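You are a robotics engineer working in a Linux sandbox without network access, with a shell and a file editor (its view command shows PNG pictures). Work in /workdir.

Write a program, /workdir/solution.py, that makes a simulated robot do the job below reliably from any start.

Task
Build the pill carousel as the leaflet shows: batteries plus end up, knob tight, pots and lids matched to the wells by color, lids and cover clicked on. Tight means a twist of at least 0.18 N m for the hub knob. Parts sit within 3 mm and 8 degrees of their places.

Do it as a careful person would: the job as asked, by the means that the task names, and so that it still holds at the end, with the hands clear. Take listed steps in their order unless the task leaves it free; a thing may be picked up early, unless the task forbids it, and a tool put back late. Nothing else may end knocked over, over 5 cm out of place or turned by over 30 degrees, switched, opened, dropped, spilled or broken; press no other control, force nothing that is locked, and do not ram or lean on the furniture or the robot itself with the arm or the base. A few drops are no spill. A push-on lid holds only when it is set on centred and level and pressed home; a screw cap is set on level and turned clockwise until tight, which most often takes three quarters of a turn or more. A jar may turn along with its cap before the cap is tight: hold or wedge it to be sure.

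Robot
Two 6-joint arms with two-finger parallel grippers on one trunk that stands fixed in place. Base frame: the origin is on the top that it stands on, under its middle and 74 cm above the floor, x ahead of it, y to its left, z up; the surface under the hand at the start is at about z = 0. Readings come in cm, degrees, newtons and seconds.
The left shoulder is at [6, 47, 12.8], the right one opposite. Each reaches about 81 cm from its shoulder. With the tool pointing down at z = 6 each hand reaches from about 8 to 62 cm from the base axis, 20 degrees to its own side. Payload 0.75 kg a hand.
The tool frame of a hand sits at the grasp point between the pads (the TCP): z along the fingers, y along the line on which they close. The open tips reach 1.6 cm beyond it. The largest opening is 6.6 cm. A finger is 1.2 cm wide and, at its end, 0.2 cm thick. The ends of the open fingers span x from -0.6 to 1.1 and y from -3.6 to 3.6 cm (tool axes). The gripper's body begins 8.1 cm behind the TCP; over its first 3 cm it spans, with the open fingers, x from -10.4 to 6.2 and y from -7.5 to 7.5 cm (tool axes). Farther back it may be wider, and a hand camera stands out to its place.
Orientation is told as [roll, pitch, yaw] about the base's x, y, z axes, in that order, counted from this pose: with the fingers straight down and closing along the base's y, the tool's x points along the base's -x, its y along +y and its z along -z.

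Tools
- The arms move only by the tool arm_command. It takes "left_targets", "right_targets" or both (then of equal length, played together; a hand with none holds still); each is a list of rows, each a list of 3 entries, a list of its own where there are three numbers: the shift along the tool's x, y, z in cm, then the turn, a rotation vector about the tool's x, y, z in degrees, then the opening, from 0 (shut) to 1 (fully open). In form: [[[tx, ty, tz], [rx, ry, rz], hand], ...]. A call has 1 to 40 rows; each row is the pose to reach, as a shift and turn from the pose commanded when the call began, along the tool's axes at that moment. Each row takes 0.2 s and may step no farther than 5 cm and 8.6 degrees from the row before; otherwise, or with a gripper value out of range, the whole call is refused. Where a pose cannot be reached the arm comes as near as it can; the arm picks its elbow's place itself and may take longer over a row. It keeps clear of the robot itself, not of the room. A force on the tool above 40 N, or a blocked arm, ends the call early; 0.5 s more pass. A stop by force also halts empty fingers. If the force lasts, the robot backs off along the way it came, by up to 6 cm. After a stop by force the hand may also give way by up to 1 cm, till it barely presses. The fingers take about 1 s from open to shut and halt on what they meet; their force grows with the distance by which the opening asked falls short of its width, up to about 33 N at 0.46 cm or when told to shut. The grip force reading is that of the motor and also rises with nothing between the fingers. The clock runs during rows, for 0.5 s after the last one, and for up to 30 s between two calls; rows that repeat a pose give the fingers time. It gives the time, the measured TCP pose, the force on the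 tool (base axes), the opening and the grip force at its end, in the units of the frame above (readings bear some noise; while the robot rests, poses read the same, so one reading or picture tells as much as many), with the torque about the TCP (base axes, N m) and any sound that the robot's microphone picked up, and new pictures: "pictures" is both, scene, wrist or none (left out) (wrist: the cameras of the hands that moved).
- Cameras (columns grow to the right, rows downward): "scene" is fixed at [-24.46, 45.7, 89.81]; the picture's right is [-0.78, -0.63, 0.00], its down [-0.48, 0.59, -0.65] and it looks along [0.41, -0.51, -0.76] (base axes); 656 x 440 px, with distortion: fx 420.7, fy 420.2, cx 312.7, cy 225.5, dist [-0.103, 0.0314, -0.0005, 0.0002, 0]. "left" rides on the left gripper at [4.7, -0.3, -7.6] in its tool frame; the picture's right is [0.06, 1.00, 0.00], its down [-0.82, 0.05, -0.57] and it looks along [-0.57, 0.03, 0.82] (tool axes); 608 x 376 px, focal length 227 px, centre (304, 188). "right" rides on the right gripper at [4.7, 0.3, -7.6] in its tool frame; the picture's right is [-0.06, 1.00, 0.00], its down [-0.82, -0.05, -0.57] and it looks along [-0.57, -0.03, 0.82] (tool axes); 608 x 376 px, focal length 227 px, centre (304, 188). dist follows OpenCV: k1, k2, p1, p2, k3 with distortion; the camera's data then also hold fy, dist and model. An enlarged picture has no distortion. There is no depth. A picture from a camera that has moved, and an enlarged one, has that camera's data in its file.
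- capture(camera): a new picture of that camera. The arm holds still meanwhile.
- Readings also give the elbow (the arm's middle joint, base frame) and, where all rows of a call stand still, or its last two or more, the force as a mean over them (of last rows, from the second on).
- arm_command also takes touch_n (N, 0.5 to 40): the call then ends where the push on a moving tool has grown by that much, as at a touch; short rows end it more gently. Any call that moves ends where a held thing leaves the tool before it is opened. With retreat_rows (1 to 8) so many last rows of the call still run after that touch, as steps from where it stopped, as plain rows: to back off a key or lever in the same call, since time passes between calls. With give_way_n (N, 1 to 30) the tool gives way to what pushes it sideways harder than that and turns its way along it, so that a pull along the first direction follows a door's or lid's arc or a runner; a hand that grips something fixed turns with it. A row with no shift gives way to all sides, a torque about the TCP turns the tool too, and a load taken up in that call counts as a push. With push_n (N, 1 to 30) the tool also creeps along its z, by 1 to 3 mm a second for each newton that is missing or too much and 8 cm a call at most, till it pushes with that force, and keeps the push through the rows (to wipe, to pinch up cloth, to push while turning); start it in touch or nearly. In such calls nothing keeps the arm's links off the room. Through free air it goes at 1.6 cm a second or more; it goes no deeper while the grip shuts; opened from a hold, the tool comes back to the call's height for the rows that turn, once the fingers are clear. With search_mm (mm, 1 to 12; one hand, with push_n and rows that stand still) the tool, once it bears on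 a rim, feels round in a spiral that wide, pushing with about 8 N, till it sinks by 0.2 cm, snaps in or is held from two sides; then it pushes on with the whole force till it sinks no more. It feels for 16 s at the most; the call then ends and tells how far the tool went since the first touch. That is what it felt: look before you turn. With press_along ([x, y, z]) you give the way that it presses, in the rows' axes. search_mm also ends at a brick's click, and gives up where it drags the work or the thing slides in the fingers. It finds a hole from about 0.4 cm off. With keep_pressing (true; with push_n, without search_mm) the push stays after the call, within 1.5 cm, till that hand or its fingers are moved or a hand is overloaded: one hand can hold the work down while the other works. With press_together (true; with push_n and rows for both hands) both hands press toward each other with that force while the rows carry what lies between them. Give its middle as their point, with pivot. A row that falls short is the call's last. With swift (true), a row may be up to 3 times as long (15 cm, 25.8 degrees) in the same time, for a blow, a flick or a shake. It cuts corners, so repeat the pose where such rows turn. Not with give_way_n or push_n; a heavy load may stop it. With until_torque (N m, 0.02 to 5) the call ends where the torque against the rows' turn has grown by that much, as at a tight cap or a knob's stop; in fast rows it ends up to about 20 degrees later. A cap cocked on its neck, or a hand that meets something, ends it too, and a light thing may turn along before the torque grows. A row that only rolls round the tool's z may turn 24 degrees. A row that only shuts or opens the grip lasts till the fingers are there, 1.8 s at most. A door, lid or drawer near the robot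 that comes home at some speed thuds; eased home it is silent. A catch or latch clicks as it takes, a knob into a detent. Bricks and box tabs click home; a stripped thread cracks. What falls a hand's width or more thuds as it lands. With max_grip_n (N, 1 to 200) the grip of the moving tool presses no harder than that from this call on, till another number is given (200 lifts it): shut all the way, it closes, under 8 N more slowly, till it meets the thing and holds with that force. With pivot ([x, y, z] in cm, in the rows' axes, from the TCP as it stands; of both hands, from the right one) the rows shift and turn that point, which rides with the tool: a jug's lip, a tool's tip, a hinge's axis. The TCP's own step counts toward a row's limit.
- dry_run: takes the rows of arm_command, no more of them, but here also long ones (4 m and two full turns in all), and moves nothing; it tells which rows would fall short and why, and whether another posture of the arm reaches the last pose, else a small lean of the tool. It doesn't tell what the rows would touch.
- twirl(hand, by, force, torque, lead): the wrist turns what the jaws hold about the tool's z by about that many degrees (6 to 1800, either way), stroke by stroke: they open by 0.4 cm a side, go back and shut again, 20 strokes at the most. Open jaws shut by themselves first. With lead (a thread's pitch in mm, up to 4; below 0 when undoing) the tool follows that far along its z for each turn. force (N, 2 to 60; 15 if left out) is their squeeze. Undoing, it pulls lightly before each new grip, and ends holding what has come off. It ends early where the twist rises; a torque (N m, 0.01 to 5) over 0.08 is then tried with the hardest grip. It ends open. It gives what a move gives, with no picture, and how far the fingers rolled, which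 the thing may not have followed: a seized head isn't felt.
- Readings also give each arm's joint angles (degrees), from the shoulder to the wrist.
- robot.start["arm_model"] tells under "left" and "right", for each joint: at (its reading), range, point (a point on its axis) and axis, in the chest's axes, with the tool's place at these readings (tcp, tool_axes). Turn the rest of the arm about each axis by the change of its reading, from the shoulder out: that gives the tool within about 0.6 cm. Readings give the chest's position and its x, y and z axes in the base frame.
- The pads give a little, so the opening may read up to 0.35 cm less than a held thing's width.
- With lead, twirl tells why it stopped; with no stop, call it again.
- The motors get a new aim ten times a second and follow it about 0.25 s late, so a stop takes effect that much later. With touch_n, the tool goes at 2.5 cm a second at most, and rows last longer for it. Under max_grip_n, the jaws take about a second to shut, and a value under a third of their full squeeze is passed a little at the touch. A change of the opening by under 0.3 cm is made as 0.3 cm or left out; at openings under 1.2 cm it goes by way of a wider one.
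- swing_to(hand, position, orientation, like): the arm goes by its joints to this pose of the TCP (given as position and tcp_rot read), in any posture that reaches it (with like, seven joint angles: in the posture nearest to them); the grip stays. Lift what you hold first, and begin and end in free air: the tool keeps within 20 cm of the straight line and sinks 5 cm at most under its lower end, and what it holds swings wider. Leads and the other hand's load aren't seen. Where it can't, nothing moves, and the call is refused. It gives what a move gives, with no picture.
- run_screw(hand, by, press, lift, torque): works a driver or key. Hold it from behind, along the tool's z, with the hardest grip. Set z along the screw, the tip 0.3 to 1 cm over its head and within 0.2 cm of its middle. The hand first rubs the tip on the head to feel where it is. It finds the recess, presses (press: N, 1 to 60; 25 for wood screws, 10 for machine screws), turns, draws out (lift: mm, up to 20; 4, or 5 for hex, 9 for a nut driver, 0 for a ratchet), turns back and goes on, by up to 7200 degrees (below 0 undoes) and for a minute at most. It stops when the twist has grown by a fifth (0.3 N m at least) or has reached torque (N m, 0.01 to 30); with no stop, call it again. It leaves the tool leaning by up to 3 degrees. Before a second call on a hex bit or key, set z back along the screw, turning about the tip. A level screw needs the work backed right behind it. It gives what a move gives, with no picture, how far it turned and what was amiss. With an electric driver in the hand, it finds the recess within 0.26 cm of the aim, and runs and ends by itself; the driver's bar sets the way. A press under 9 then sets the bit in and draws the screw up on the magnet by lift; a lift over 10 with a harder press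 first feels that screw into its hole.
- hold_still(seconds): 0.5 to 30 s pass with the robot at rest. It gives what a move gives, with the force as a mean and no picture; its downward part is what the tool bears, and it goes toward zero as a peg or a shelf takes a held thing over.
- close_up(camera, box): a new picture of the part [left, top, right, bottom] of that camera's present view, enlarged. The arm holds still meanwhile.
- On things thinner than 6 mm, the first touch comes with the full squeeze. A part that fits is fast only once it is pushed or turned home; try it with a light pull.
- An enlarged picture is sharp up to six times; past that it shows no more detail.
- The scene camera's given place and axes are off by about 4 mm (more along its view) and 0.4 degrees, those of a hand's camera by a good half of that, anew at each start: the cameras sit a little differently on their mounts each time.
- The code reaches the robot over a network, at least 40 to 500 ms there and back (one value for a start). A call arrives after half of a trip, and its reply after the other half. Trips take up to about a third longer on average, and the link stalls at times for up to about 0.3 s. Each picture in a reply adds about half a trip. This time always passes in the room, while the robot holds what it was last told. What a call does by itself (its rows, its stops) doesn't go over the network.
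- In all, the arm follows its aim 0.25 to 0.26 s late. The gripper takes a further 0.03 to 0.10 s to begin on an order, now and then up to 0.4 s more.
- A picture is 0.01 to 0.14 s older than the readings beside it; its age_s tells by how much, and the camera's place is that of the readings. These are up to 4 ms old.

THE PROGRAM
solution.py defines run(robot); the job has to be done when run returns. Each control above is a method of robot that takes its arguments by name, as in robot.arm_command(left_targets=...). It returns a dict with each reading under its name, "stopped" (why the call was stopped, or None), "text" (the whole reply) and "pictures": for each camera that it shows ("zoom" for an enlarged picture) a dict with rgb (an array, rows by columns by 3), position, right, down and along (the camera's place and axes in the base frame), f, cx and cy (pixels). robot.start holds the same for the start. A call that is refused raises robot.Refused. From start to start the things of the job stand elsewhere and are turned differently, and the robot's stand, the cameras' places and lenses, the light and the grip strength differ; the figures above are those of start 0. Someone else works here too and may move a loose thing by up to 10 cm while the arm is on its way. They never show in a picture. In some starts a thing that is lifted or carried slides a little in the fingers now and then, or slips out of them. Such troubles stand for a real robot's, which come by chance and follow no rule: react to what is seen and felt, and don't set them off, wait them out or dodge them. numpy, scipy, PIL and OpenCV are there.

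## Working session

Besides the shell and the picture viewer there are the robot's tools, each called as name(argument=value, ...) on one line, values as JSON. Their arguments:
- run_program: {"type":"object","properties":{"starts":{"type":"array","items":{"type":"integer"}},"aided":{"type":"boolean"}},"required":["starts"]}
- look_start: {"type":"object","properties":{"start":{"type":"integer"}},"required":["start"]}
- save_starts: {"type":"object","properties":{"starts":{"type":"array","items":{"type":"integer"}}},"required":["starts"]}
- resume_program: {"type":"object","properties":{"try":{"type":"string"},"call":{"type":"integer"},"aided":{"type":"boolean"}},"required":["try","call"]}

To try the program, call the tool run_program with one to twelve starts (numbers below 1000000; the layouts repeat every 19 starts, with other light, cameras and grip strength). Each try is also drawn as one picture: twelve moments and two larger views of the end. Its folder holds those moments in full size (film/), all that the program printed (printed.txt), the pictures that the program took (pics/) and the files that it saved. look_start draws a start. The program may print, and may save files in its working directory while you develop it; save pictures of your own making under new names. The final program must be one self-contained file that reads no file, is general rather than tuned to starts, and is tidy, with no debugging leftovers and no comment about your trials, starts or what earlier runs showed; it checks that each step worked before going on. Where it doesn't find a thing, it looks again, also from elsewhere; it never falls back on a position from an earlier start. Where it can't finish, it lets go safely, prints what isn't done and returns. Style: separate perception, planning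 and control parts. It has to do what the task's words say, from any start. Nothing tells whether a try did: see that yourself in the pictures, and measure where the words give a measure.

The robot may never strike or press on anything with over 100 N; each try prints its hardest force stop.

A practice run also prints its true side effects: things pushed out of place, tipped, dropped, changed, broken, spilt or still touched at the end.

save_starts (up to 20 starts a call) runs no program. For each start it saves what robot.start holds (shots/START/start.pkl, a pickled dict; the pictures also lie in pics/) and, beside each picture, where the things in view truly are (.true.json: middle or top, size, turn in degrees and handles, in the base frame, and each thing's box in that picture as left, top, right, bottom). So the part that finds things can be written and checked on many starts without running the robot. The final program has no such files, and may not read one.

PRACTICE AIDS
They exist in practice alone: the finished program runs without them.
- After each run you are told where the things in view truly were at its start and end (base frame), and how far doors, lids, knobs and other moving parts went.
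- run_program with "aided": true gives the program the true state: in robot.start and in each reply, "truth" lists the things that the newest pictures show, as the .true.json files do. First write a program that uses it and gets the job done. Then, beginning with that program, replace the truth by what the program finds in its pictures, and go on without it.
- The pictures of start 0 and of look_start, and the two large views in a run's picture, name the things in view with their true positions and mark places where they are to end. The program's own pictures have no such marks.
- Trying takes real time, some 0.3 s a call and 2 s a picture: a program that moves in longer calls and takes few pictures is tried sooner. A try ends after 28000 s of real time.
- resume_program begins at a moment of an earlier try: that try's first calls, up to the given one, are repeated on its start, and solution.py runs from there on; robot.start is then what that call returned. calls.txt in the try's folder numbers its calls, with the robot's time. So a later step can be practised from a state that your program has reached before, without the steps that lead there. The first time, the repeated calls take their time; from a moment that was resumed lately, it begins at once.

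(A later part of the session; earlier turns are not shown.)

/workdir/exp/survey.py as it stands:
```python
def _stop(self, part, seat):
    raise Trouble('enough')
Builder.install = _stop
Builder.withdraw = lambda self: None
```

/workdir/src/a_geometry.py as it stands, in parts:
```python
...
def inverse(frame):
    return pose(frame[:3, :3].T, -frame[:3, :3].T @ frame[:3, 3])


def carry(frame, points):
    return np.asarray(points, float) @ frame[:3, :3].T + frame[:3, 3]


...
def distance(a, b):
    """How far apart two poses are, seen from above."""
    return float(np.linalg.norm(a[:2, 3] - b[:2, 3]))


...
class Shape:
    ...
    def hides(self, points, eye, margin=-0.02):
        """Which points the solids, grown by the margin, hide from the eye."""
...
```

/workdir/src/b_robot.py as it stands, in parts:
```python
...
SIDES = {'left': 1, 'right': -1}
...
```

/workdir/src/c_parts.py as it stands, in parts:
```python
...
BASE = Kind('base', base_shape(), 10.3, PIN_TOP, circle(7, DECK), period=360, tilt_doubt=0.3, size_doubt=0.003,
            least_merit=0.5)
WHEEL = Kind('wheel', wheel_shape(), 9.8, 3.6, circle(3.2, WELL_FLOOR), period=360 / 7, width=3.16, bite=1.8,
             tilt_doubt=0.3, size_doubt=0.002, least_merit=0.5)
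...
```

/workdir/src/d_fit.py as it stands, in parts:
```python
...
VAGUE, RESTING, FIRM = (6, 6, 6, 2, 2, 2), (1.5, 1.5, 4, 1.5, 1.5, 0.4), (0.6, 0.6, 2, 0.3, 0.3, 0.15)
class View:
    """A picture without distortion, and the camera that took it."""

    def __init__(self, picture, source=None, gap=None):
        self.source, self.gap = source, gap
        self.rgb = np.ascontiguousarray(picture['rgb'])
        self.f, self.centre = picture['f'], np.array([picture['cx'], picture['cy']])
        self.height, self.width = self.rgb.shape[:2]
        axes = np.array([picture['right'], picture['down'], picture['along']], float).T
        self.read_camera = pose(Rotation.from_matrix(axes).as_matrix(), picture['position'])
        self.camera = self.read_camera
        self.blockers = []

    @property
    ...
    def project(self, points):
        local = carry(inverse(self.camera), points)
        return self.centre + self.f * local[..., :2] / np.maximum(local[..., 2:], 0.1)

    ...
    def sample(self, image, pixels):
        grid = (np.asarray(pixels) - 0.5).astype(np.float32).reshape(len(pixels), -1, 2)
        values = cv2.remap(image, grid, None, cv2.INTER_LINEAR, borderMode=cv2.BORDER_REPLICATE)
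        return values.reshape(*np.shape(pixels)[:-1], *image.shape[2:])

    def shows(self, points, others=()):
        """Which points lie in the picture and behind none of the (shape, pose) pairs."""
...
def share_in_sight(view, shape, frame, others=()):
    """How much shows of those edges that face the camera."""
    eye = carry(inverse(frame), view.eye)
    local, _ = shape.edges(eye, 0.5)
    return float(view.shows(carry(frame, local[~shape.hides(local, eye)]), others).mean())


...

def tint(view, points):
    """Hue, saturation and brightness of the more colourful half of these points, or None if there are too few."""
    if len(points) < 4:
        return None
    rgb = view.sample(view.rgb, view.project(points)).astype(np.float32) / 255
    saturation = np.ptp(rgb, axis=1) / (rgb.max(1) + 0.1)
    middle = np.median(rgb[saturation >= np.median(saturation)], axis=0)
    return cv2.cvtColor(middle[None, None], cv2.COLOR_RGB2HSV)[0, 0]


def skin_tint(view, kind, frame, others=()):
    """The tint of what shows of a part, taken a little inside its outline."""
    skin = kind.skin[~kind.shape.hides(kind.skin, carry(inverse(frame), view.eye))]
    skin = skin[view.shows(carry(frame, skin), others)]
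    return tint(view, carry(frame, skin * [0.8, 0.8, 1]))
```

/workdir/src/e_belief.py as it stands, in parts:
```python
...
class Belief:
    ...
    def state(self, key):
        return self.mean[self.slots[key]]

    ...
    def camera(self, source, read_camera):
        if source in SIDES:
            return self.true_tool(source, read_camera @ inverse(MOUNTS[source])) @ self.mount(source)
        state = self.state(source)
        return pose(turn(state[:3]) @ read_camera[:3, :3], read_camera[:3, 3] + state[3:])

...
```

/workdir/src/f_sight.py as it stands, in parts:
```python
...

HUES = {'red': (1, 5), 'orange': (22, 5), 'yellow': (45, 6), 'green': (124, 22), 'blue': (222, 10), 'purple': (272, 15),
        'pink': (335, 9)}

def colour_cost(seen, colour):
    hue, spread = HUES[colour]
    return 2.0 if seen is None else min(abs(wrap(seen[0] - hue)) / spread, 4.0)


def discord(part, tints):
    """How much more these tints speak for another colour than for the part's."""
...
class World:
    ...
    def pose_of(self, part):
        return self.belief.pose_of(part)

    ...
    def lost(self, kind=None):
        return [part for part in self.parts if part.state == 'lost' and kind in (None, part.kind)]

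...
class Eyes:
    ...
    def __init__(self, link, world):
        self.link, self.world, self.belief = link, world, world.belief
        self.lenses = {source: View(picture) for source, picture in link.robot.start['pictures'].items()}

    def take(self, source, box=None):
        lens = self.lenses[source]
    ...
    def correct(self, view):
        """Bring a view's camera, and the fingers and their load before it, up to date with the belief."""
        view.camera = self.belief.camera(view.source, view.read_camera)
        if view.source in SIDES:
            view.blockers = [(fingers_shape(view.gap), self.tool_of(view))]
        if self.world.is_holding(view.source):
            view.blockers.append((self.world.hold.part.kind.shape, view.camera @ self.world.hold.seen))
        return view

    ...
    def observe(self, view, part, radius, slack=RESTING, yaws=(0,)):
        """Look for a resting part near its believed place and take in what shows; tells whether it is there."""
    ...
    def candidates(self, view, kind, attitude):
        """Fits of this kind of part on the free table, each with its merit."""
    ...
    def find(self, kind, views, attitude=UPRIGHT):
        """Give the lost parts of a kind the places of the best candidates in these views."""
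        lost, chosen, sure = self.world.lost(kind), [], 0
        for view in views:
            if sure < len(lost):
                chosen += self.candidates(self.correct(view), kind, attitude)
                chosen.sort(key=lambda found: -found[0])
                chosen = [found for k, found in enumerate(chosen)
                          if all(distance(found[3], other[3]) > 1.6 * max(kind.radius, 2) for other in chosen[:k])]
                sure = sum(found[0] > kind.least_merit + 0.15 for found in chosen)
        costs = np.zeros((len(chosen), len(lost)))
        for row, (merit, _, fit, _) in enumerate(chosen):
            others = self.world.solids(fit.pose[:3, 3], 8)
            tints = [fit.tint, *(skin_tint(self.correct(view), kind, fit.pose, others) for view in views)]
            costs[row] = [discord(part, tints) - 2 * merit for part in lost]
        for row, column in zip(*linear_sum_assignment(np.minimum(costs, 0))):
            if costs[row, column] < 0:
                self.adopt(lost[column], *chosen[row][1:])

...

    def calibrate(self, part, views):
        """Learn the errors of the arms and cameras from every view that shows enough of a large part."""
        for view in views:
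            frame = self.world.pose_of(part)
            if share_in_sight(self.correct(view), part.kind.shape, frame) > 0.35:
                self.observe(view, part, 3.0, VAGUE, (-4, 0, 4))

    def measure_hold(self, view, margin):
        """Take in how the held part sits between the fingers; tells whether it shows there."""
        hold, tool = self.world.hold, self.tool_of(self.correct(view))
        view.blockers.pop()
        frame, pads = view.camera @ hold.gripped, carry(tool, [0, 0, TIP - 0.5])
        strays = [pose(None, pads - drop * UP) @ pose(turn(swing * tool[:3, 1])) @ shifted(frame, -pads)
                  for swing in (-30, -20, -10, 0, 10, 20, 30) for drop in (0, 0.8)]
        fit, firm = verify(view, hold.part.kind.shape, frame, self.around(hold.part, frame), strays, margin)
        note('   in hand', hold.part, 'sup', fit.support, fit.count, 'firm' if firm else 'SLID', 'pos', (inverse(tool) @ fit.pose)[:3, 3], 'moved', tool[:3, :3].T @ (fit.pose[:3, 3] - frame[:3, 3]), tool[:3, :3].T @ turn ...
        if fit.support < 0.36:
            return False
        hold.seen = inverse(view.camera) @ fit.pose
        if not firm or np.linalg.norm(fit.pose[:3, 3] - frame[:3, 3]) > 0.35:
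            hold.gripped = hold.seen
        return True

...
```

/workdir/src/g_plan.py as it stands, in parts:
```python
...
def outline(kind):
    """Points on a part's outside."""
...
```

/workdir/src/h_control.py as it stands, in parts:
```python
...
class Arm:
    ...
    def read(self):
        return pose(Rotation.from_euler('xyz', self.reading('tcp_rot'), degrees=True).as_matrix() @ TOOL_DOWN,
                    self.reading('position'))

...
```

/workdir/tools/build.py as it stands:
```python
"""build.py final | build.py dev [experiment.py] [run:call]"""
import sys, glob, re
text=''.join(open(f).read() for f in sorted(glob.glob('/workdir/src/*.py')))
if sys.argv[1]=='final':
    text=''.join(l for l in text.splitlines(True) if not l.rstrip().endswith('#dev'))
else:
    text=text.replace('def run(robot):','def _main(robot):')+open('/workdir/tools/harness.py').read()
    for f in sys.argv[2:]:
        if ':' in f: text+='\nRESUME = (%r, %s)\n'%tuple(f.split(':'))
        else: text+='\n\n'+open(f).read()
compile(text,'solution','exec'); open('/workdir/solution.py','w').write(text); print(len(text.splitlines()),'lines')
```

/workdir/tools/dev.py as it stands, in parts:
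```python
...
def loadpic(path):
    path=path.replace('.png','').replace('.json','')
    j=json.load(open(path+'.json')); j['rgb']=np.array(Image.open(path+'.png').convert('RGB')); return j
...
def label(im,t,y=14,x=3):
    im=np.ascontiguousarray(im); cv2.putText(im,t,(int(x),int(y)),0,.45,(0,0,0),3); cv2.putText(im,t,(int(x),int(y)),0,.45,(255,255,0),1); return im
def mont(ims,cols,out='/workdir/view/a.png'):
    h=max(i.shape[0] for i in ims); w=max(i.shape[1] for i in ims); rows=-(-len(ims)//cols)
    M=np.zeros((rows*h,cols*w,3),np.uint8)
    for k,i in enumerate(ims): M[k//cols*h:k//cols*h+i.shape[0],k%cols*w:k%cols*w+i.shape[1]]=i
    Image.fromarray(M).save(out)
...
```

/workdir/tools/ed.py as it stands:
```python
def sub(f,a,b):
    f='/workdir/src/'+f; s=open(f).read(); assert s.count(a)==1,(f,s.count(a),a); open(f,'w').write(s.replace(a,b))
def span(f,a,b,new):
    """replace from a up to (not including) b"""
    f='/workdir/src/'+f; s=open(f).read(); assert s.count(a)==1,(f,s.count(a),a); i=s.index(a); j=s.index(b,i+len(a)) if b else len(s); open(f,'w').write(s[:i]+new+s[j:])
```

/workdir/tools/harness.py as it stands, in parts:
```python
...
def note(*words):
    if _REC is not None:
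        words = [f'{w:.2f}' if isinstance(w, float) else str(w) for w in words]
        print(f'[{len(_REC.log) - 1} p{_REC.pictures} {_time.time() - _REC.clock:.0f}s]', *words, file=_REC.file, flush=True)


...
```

```bash
cd /workdir && cat > /tmp/e.py <<'EOF'
from ed import *
sub('d_fit.py', '''    """A picture without distortion, and the camera that took it."""''', '''    """A picture without distortion, and the camera that took it; `cast` is how that camera renders white."""''')
sub('d_fit.py', '''        self.blockers = []
''', '''        self.blockers, self.cast = [], np.ones(3)
''')
span('d_fit.py', 'def tint(view, points):', None, '''def tint(view, points):
    """Hue, saturation and brightness of the more colourful half of these points, or None if there are too few."""
    if len(points) < 4:
        return None
    rgb = (view.sample(view.rgb, view.project(points)) / (255 * view.cast)).astype(np.float32)
    saturation = np.ptp(rgb, axis=1) / (rgb.max(1) + 0.1)
    middle = np.median(rgb[saturation >= np.median(saturation)], axis=0)
    return cv2.cvtColor(middle[None, None], cv2.COLOR_RGB2HSV)[0, 0]


def visible_skin(view, kind, frame, others=()):
    """Points on what shows of a part, a little inside its outline."""
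    skin = kind.skin[~kind.shape.hides(kind.skin, carry(inverse(frame), view.eye))]
    return carry(frame, skin[view.shows(carry(frame, skin), others)] * [0.8, 0.8, 1])


def skin_tint(view, kind, frame, others=()):
    return tint(view, visible_skin(view, kind, frame, others))
''')
span('f_sight.py', "HUES = {", "def colour_cost", '''HUES = {'red': (1, 4), 'orange': (23, 5), 'yellow': (48, 6), 'green': (128, 20), 'blue': (221, 9), 'purple': (267, 13),
        'pink': (334, 11)}
GREYS = {BASE: (0.94, 1.0, 1.09), WHEEL: (1.0, 1.0, 1.0)}


''')
sub('f_sight.py', '''in link.robot.start['pictures'].items()}
''', '''in link.robot.start['pictures'].items()}
        self.whites = {source: [] for source in self.lenses}
''')
sub('f_sight.py', '''        view.camera = self.belief.camera(view.source, view.read_camera)
        if view.source in SIDES:''', '''        view.camera = self.belief.camera(view.source, view.read_camera)
        view.cast = np.median(self.whites[view.source] or [np.ones(3)], axis=0)
        if view.source in SIDES:''')
span('f_sight.py', '''        lost, chosen, sure = self.world.lost(kind), [], 0''', '''        for row, column in zip(*linear_sum_assignment''', '''        lost, found, chosen, apart = self.world.lost(kind), [], [], 1.6 * max(kind.radius, 2)
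        for view in views:
            if sum(merit > kind.least_merit + 0.15 for merit, *_ in chosen) < len(lost):
                found = sorted([*found, *self.candidates(self.correct(view), kind, attitude)], key=lambda one: -one[0])
                chosen = [one for k, one in enumerate(found)
                          if all(distance(one[3], better[3]) > apart for better in found[:k])]
        costs = np.zeros((len(chosen), len(lost)))
        for row, (merit, _, _, frame) in enumerate(chosen):
            tints = [fit.tint for _, _, fit, other in found if distance(frame, other) < apart]
            costs[row] = [discord(part, tints) - 2 * merit for part in lost]
''')
span('f_sight.py', '''    def calibrate(self, part, views):''', '''    def measure_hold''', '''    def calibrate(self, part, views):
        """Learn the arms' and cameras' errors and colour casts from the views that show enough of a large part."""
        for view in views:
            share = share_in_sight(self.correct(view), part.kind.shape, self.world.pose_of(part))
            if share > 0.35 and self.observe(view, part, 3.0, VAGUE, (-4, 0, 4)):
                skin = visible_skin(self.correct(view), part.kind, self.world.pose_of(part))
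                if len(skin) > 8:
                    white = np.median(view.sample(view.rgb, view.project(skin)), axis=0) / GREYS[part.kind]
                    self.whites[view.source].append(white / white.mean())
                    note('   white', view.source, part, white / white.mean())  #dev

''')
EOF
cd tools && PYTHONPATH=.:$PYTHONPATH python /tmp/e.py && cd .. && cat tools/harness.py && python tools/build.py dev exp/survey.py && python tools/lint.py | head -3
```

```text
# ---------------------------------------------------------------- development harness
import pickle as _pickle, time as _time, traceback as _traceback, os as _os
np.set_printoptions(precision=2, suppress=True, linewidth=200)


class _Recorder:
    def __init__(self, robot):
        self._robot, self.start, self.Refused = robot, robot.start, robot.Refused
        self.log, self.pictures, self.clock = [('start', {}, self._strip(robot.start))], 0, _time.time()
        self.file = open('notes.txt', 'w')

    def _strip(self, reply):
        kept = dict(reply)
        kept['pictures'] = {k: {a: b for a, b in v.items() if a != 'rgb'} for k, v in (reply.get('pictures') or {}).items()}
        return kept

    def __getattr__(self, name):
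        def call(**arguments):
            try:
                reply = getattr(self._robot, name)(**arguments)
            except self.Refused as error:
                self.log.append((name, arguments, {'refused': str(error)}))
                note('REFUSED', name, error)
                raise
            self.log.append((name, arguments, self._strip(reply)))
            self.pictures += bool(reply.get('pictures'))
            if reply.get('stopped'):
                note('STOPPED', reply['stopped'])
            return reply
        return call

    def save(self):
        _pickle.dump(self.log, open('log.pkl', 'wb'))


_REC = None


def note(*words):
    if _REC is not None:
        words = [f'{w:.2f}' if isinstance(w, float) else str(w) for w in words]
        print(f'[{len(_REC.log) - 1} p{_REC.pictures} {_time.time() - _REC.clock:.0f}s]', *words, file=_REC.file, flush=True)


def run(robot):
    global _REC
    _REC = _Recorder(robot)
    try:
        _main(_REC)
    except Exception:
        note(_traceback.format_exc())
        print('CRASH', _traceback.format_exc()[-150:])
    finally:
        note('END cpu', _time.process_time(), 'peak MB', __import__('resource').getrusage(0).ru_maxrss // 1024)
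        _REC.save()


RESUME = None


def checkpoint(job, name):
    world = job.world
    index = lambda p: None if p is None else world.parts.index(p)
    state = dict(mean=world.belief.mean, spread=world.belief.spread, parked=job.parked, move=job.move and dict(vars(job.move), take=vars(job.move.take), leave=vars(job.move.leave)),
                 hold=world.hold and dict(vars(world.hold), part=index(world.hold.part)),
                 slots={k if isinstance(k, str) else index(k): v for k, v in world.belief.slots.items()},
                 parts=[{k: index(v) if k == 'carrier' else v for k, v in vars(p).items() if k != 'kind'} for p in world.parts],
                 arms={h: {k: v for k, v in vars(a).items() if k not in ('link', 'belief')} for h, a in job.arms.items()})
    number = len(_REC.log) - 1 + (RESUME[1] if RESUME else 0)
    _pickle.dump(state, open(f'ck_{number}.pkl', 'wb'))
    note('CHECKPOINT', number, name)


def restore(job):
    if RESUME:
        state, world = _pickle.load(open(f'/workdir/runs/{RESUME[0]}/ck_{RESUME[1]}.pkl', 'rb')), job.world
        world.belief.mean, world.belief.spread, job.parked = state['mean'], state['spread'], state['parked']
        world.belief.slots = {k if isinstance(k, str) else world.parts[k]: v for k, v in state['slots'].items()}
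        for part, values in zip(world.parts, state['parts']):
            vars(part).update(values)
            part.carrier = None if values.get('carrier') is None else world.parts[values['carrier']]
        h, m = state.get('hold'), state['move']
        world.hold = h and Hold(**dict(h, part=world.parts[h['part']]))
        job.move = m and Move(**dict(m, take=Grasp(**m['take']), leave=Grasp(**m['leave'])))
        for hand, values in state['arms'].items():
            vars(job.arms[hand]).update(values)
        first = _pickle.load(open(f'/workdir/shots/{int(RESUME[0].split("start")[1].split("_")[0]) % 19}/start.pkl', 'rb'))
        job.eyes.lenses = {source: View(picture) for source, picture in first['pictures'].items()}
2348 lines
single use: ['__getattr__', '__str__', '_os', 'run']
undefined: set()
unused in _stop {'part', 'seat'}
```

```bash
cd /workdir && python - <<'EOF'
import re
s=open('tools/harness.py').read()
s=s.replace("parked=job.parked,","parked=job.parked, whites=job.eyes.whites,")
s=s.replace("        for hand, values in state['arms'].items():","        job.eyes.whites = state.get('whites', job.eyes.whites)\n        for hand, values in state['arms'].items():")
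open('tools/harness.py','w').write(s)
EOF
python tools/build.py dev; ls shots | wc -l; du -sh shots; df -h /workdir | tail -1
```

```text
2343 lines
19
62M	shots
/dev/vda        252G  5.9G   76G   8% /
```

save_starts(starts=[200,201,202,203,204,205,206,207,208,209,210,211,212,213,214,215,216,217,218,159])

```text
shots/200: start.pkl, pics/000_scene.true.json, pics/000_right.true.json, pics/000_left.true.json
shots/201: start.pkl, pics/000_scene.true.json, pics/000_right.true.json, pics/000_left.true.json
shots/202: start.pkl, pics/000_scene.true.json, pics/000_right.true.json, pics/000_left.true.json
shots/203: start.pkl, pics/000_scene.true.json, pics/000_right.true.json, pics/000_left.true.json
shots/204: start.pkl, pics/000_scene.true.json, pics/000_right.true.json, pics/000_left.true.json
shots/205: start.pkl, pics/000_scene.true.json, pics/000_right.true.json, pics/000_left.true.json
shots/206: start.pkl, pics/000_scene.true.json, pics/000_right.true.json, pics/000_left.true.json
shots/207: start.pkl, pics/000_scene.true.json, pics/000_right.true.json, pics/000_left.true.json
shots/208: start.pkl, pics/000_scene.true.json, pics/000_right.true.json, pics/000_left.true.json
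shots/209: start.pkl, pics/000_scene.true.json, pics/000_right.true.json, pics/000_left.true.json
shots/210: start.pkl, pics/000_scene.true.json, pics/000_right.true.json, pics/000_left.true.json
shots/211: start.pkl, pics/000_scene.true.json, pics/000_right.true.json, pics/000_left.true.json
shots/212: start.pkl, pics/000_scene.true.json, pics/000_right.true.json, pics/000_left.true.json
shots/213: start.pkl, pics/000_scene.true.json, pics/000_right.true.json, pics/000_left.true.json
shots/214: start.pkl, pics/000_scene.true.json, pics/000_right.true.json, pics/000_left.true.json
shots/215: start.pkl, pics/000_scene.true.json, pics/000_right.true.json, pics/000_left.true.json
shots/216: start.pkl, pics/000_scene.true.json, pics/000_right.true.json, pics/000_left.true.json
shots/217: start.pkl, pics/000_scene.true.json, pics/000_right.true.json, pics/000_left.true.json
shots/218: start.pkl, pics/000_scene.true.json, pics/000_right.true.json, pics/000_left.true.json
shots/159: start.pkl, pics/000_scene.true.json, pics/000_right.true.json, pics/000_left.true.json
```

```bash
cd /workdir && cd tools && python - <<'EOF'
from dev import *
ims=[]
for s in (7,159,216,26,8,217,141,0):
    f=f'/workdir/shots/{s}/pics/000_right' if os.path.exists(f'/workdir/shots/{s}') else glob.glob(f'/workdir/runs/*start{s}')[0]+'/pics/000_right'
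    ims.append(label(cv2.resize(loadpic(f)['rgb'],None,fx=.55,fy=.55,interpolation=cv2.INTER_AREA),str(s)))
mont(ims,4)
print({k:v for k,v in loadpic('/workdir/shots/159/pics/000_right').items() if k!='rgb'})
EOF
```

```text
{'position': [24.67, -41.97, 35.86], 'right': [0.0604, 0.9981, -0.0085], 'down': [0.8261, -0.0452, 0.5617], 'along': [0.5602, -0.0411, -0.8273], 'f': 227.3, 'cx': 304.0, 'cy': 188.0, 'age_s': 0.048}
```

View /workdir/view/a.png

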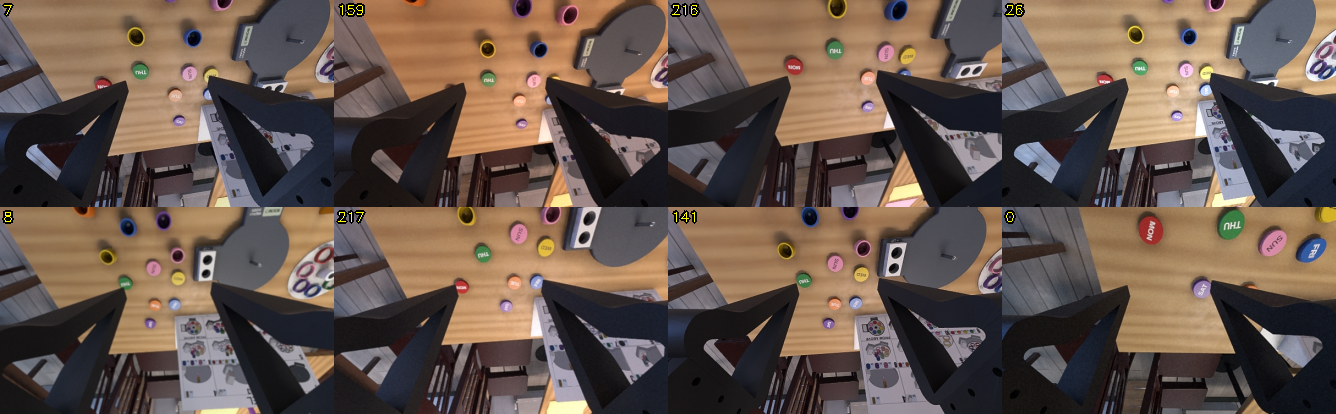

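save_starts(starts=[219,220,221,222,223,224,225,226,227,228,229,230,231,232,233,234,235,236,237,238])

```text
shots/219: start.pkl, pics/000_scene.true.json, pics/000_right.true.json, pics/000_left.true.json
shots/220: start.pkl, pics/000_scene.true.json, pics/000_right.true.json, pics/000_left.true.json
shots/221: start.pkl, pics/000_scene.true.json, pics/000_right.true.json, pics/000_left.true.json
shots/222: start.pkl, pics/000_scene.true.json, pics/000_right.true.json, pics/000_left.true.json
shots/223: start.pkl, pics/000_scene.true.json, pics/000_right.true.json, pics/000_left.true.json
shots/224: start.pkl, pics/000_scene.true.json, pics/000_right.true.json, pics/000_left.true.json
shots/225: start.pkl, pics/000_scene.true.json, pics/000_right.true.json, pics/000_left.true.json
shots/226: start.pkl, pics/000_scene.true.json, pics/000_right.true.json, pics/000_left.true.json
shots/227: start.pkl, pics/000_scene.true.json, pics/000_right.true.json, pics/000_left.true.json
shots/228: start.pkl, pics/000_scene.true.json, pics/000_right.true.json, pics/000_left.true.json
shots/229: start.pkl, pics/000_scene.true.json, pics/000_right.true.json, pics/000_left.true.json
shots/230: start.pkl, pics/000_scene.true.json, pics/000_right.true.json, pics/000_left.true.json
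shots/231: start.pkl, pics/000_scene.true.json, pics/000_right.true.json, pics/000_left.true.json
shots/232: start.pkl, pics/000_scene.true.json, pics/000_right.true.json, pics/000_left.true.json
shots/233: start.pkl, pics/000_scene.true.json, pics/000_right.true.json, pics/000_left.true.json
shots/234: start.pkl, pics/000_scene.true.json, pics/000_right.true.json, pics/000_left.true.json
shots/235: start.pkl, pics/000_scene.true.json, pics/000_right.true.json, pics/000_left.true.json
shots/236: start.pkl, pics/000_scene.true.json, pics/000_right.true.json, pics/000_left.true.json
shots/237: start.pkl, pics/000_scene.true.json, pics/000_right.true.json, pics/000_left.true.json
shots/238: start.pkl, pics/000_scene.true.json, pics/000_right.true.json, pics/000_left.true.json
```

save_starts(starts=[239,240,241,242,243,244,245,246,247,248,249,250,251,252,253,254,255,256,257,258])

```text
shots/239: start.pkl, pics/000_scene.true.json, pics/000_right.true.json, pics/000_left.true.json
shots/240: start.pkl, pics/000_scene.true.json, pics/000_right.true.json, pics/000_left.true.json
shots/241: start.pkl, pics/000_scene.true.json, pics/000_right.true.json, pics/000_left.true.json
shots/242: start.pkl, pics/000_scene.true.json, pics/000_right.true.json, pics/000_left.true.json
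shots/243: start.pkl, pics/000_scene.true.json, pics/000_right.true.json, pics/000_left.true.json
shots/244: start.pkl, pics/000_scene.true.json, pics/000_right.true.json, pics/000_left.true.json
shots/245: start.pkl, pics/000_scene.true.json, pics/000_right.true.json, pics/000_left.true.json
shots/246: start.pkl, pics/000_scene.true.json, pics/000_right.true.json, pics/000_left.true.json
shots/247: start.pkl, pics/000_scene.true.json, pics/000_right.true.json, pics/000_left.true.json
shots/248: start.pkl, pics/000_scene.true.json, pics/000_right.true.json, pics/000_left.true.json
shots/249: start.pkl, pics/000_scene.true.json, pics/000_right.true.json, pics/000_left.true.json
shots/250: start.pkl, pics/000_scene.true.json, pics/000_right.true.json, pics/000_left.true.json
shots/251: start.pkl, pics/000_scene.true.json, pics/000_right.true.json, pics/000_left.true.json
shots/252: start.pkl, pics/000_scene.true.json, pics/000_right.true.json, pics/000_left.true.json
shots/253: start.pkl, pics/000_scene.true.json, pics/000_right.true.json, pics/000_left.true.json
shots/254: start.pkl, pics/000_scene.true.json, pics/000_right.true.json, pics/000_left.true.json
shots/255: start.pkl, pics/000_scene.true.json, pics/000_right.true.json, pics/000_left.true.json
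shots/256: start.pkl, pics/000_scene.true.json, pics/000_right.true.json, pics/000_left.true.json
shots/257: start.pkl, pics/000_scene.true.json, pics/000_right.true.json, pics/000_left.true.json
shots/258: start.pkl, pics/000_scene.true.json, pics/000_right.true.json, pics/000_left.true.json
```

save_starts(starts=[259,260,261,262,263,264,265,266,267,268,269,270,271,272,273,274,275,276,277,278])

```text
shots/259: start.pkl, pics/000_scene.true.json, pics/000_right.true.json, pics/000_left.true.json
shots/260: start.pkl, pics/000_scene.true.json, pics/000_right.true.json, pics/000_left.true.json
shots/261: start.pkl, pics/000_scene.true.json, pics/000_right.true.json, pics/000_left.true.json
shots/262: start.pkl, pics/000_scene.true.json, pics/000_right.true.json, pics/000_left.true.json
shots/263: start.pkl, pics/000_scene.true.json, pics/000_right.true.json, pics/000_left.true.json
shots/264: start.pkl, pics/000_scene.true.json, pics/000_right.true.json, pics/000_left.true.json
shots/265: start.pkl, pics/000_scene.true.json, pics/000_right.true.json, pics/000_left.true.json
shots/266: start.pkl, pics/000_scene.true.json, pics/000_right.true.json, pics/000_left.true.json
shots/267: start.pkl, pics/000_scene.true.json, pics/000_right.true.json, pics/000_left.true.json
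shots/268: start.pkl, pics/000_scene.true.json, pics/000_right.true.json, pics/000_left.true.json
shots/269: start.pkl, pics/000_scene.true.json, pics/000_right.true.json, pics/000_left.true.json
shots/270: start.pkl, pics/000_scene.true.json, pics/000_right.true.json, pics/000_left.true.json
shots/271: start.pkl, pics/000_scene.true.json, pics/000_right.true.json, pics/000_left.true.json
shots/272: start.pkl, pics/000_scene.true.json, pics/000_right.true.json, pics/000_left.true.json
shots/273: start.pkl, pics/000_scene.true.json, pics/000_right.true.json, pics/000_left.true.json
shots/274: start.pkl, pics/000_scene.true.json, pics/000_right.true.json, pics/000_left.true.json
shots/275: start.pkl, pics/000_scene.true.json, pics/000_right.true.json, pics/000_left.true.json
shots/276: start.pkl, pics/000_scene.true.json, pics/000_right.true.json, pics/000_left.true.json
shots/277: start.pkl, pics/000_scene.true.json, pics/000_right.true.json, pics/000_left.true.json
shots/278: start.pkl, pics/000_scene.true.json, pics/000_right.true.json, pics/000_left.true.json
```

save_starts(starts=[279,280,281,282,283,284,285,286,287,288,289,290,291,292,293,294,295,296,297,298])

```text
shots/279: start.pkl, pics/000_scene.true.json, pics/000_right.true.json, pics/000_left.true.json
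shots/280: start.pkl, pics/000_scene.true.json, pics/000_right.true.json, pics/000_left.true.json
shots/281: start.pkl, pics/000_scene.true.json, pics/000_right.true.json, pics/000_left.true.json
shots/282: start.pkl, pics/000_scene.true.json, pics/000_right.true.json, pics/000_left.true.json
shots/283: start.pkl, pics/000_scene.true.json, pics/000_right.true.json, pics/000_left.true.json
shots/284: start.pkl, pics/000_scene.true.json, pics/000_right.true.json, pics/000_left.true.json
shots/285: start.pkl, pics/000_scene.true.json, pics/000_right.true.json, pics/000_left.true.json
shots/286: start.pkl, pics/000_scene.true.json, pics/000_right.true.json, pics/000_left.true.json
shots/287: start.pkl, pics/000_scene.true.json, pics/000_right.true.json, pics/000_left.true.json
shots/288: start.pkl, pics/000_scene.true.json, pics/000_right.true.json, pics/000_left.true.json
shots/289: start.pkl, pics/000_scene.true.json, pics/000_right.true.json, pics/000_left.true.json
shots/290: start.pkl, pics/000_scene.true.json, pics/000_right.true.json, pics/000_left.true.json
shots/291: start.pkl, pics/000_scene.true.json, pics/000_right.true.json, pics/000_left.true.json
shots/292: start.pkl, pics/000_scene.true.json, pics/000_right.true.json, pics/000_left.true.json
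shots/293: start.pkl, pics/000_scene.true.json, pics/000_right.true.json, pics/000_left.true.json
shots/294: start.pkl, pics/000_scene.true.json, pics/000_right.true.json, pics/000_left.true.json
shots/295: start.pkl, pics/000_scene.true.json, pics/000_right.true.json, pics/000_left.true.json
shots/296: start.pkl, pics/000_scene.true.json, pics/000_right.true.json, pics/000_left.true.json
shots/297: start.pkl, pics/000_scene.true.json, pics/000_right.true.json, pics/000_left.true.json
shots/298: start.pkl, pics/000_scene.true.json, pics/000_right.true.json, pics/000_left.true.json
```

save_starts(starts=[299,300,301,302,303,304,305,306,307,308,309,310,311,312,313,314,315,316,317,318])

```text
shots/299: start.pkl, pics/000_scene.true.json, pics/000_right.true.json, pics/000_left.true.json
shots/300: start.pkl, pics/000_scene.true.json, pics/000_right.true.json, pics/000_left.true.json
shots/301: start.pkl, pics/000_scene.true.json, pics/000_right.true.json, pics/000_left.true.json
shots/302: start.pkl, pics/000_scene.true.json, pics/000_right.true.json, pics/000_left.true.json
shots/303: start.pkl, pics/000_scene.true.json, pics/000_right.true.json, pics/000_left.true.json
shots/304: start.pkl, pics/000_scene.true.json, pics/000_right.true.json, pics/000_left.true.json
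shots/305: start.pkl, pics/000_scene.true.json, pics/000_right.true.json, pics/000_left.true.json
shots/306: start.pkl, pics/000_scene.true.json, pics/000_right.true.json, pics/000_left.true.json
shots/307: start.pkl, pics/000_scene.true.json, pics/000_right.true.json, pics/000_left.true.json
shots/308: start.pkl, pics/000_scene.true.json, pics/000_right.true.json, pics/000_left.true.json
shots/309: start.pkl, pics/000_scene.true.json, pics/000_right.true.json, pics/000_left.true.json
shots/310: start.pkl, pics/000_scene.true.json, pics/000_right.true.json, pics/000_left.true.json
shots/311: start.pkl, pics/000_scene.true.json, pics/000_right.true.json, pics/000_left.true.json
shots/312: start.pkl, pics/000_scene.true.json, pics/000_right.true.json, pics/000_left.true.json
shots/313: start.pkl, pics/000_scene.true.json, pics/000_right.true.json, pics/000_left.true.json
shots/314: start.pkl, pics/000_scene.true.json, pics/000_right.true.json, pics/000_left.true.json
shots/315: start.pkl, pics/000_scene.true.json, pics/000_right.true.json, pics/000_left.true.json
shots/316: start.pkl, pics/000_scene.true.json, pics/000_right.true.json, pics/000_left.true.json
shots/317: start.pkl, pics/000_scene.true.json, pics/000_right.true.json, pics/000_left.true.json
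shots/318: start.pkl, pics/000_scene.true.json, pics/000_right.true.json, pics/000_left.true.json
```

```bash
cd /workdir/tools && cat > cams.py <<'EOF'
from dev import *
src={}
for d in sorted(glob.glob('/workdir/runs/*'))+glob.glob('/workdir/shots/*'):
    s=int(d.split('start')[-1].split('_')[0]) if 'runs' in d else int(d.split('/')[-1])
    if os.path.exists(d+'/pics/000_right.png') and (s not in src): src[s]=d
def stats(f):
    rgb=loadpic(f)['rgb'].astype(np.float32)/255; hsv=cv2.cvtColor(rgb,cv2.COLOR_RGB2HSV)
    m=((hsv[...,0]>15)&(hsv[...,0]<45)&(hsv[...,1]>.3)&(hsv[...,2]>.35)).astype(np.uint8); m[220:]=0
    core=cv2.erode(m,np.ones((9,9)))>0
    c=np.median(rgb[core],0); g=rgb.mean(2)
    grain=1.48*np.median(np.abs((g-cv2.GaussianBlur(g,(0,0),1.2))[core]))*255
    g1=np.hypot(*np.gradient(g)); g3=np.hypot(*np.gradient(cv2.GaussianBlur(g,(0,0),2.5)))
    e=g3>np.percentile(g3,99); sharp=np.median((cv2.dilate(g1,np.ones((3,3)))/g3)[e])
    return [100*np.log(c[0]/c[1]),100*np.log(c[2]/c[1]),100*c[1],grain,sharp]
S={(s,h):stats(f'{d}/pics/000_{h}') for s,d in src.items() for h in('left','right')}
K=list(S); A=np.array([S[k] for k in K]); ran={s for s,d in src.items() if 'runs' in d}
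print(len(src),'starts; mean',A.mean(0),'sd',A.std(0))
for name,v in (('red',A[:,0]),('blue',A[:,1]),('warm',A[:,0]-A[:,1]),('magenta',A[:,0]+A[:,1]),('bright',A[:,2]),('grain',A[:,3]),('sharp',A[:,4])):
    o=np.argsort(v); f=lambda i:f"{K[i][0]}{K[i][1][0]}{'*' if K[i][0] in ran else ''}:{v[i]:.1f}"
    print(name.ljust(8),'low',*map(f,o[:7]),'| high',*map(f,o[::-1][:7]))
EOF
python cams.py
```

```text
213 starts; mean [ 24.46 -33.88  53.18   1.15   3.93] sd [3.53 3.69 5.9  0.4  0.73]
red      low 261r:12.4 3l*:13.2 29r*:13.8 160r*:14.4 66r*:15.1 209l:16.0 266r:16.7 | high 203l:37.4 159r*:36.7 106l*:34.4 207r:33.9 305l:33.1 222r:32.8 106r*:32.4
blue     low 143l*:-45.0 154r*:-44.3 306l:-43.5 227l:-43.4 106l*:-42.8 58l*:-42.2 143r*:-41.8 | high 210r:-23.3 257r:-24.8 24l*:-24.8 203r:-25.3 13l*:-25.3 266r:-25.3 261r:-25.8
warm     low 261r:38.2 266r:42.0 29r*:42.3 3l*:42.9 24l*:43.1 160r*:43.4 257r:43.5 | high 159r*:78.1 106l*:77.2 203l:76.6 154r*:75.4 143l*:74.7 287r:73.6 227l:73.5
magenta  low 304l:-18.6 6l*:-17.5 86l*:-16.8 231l:-16.8 306l:-16.5 3l*:-16.4 88r*:-15.9 | high 300r:-1.1 203l:-1.8 23l*:-2.2 210r:-2.5 313r:-2.7 43l*:-2.8 98r*:-2.9
bright   low 278l:37.3 90l*:39.2 149r*:40.8 255r:41.2 12l:42.0 302l:42.4 203l:42.4 | high 89l*:72.2 6l*:69.0 154l*:68.2 294l:65.9 207l:65.9 41l*:65.5 151r*:65.5
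grain    low 142l*:0.5 148r*:0.5 104l*:0.5 283r:0.6 207r:0.6 261r:0.6 245r:0.6 | high 300l:2.0 291l:2.0 317l:2.0 243r:2.0 206r:2.0 220l:2.0 215l:2.0
sharp    low 259l:2.5 34l*:2.5 293l:2.5 203l:2.6 162r*:2.6 277l:2.6 104l*:2.6 | high 112r*:5.7 31l*:5.6 279l:5.6 57r*:5.5 307r:5.5 269r:5.5 259r:5.5
```

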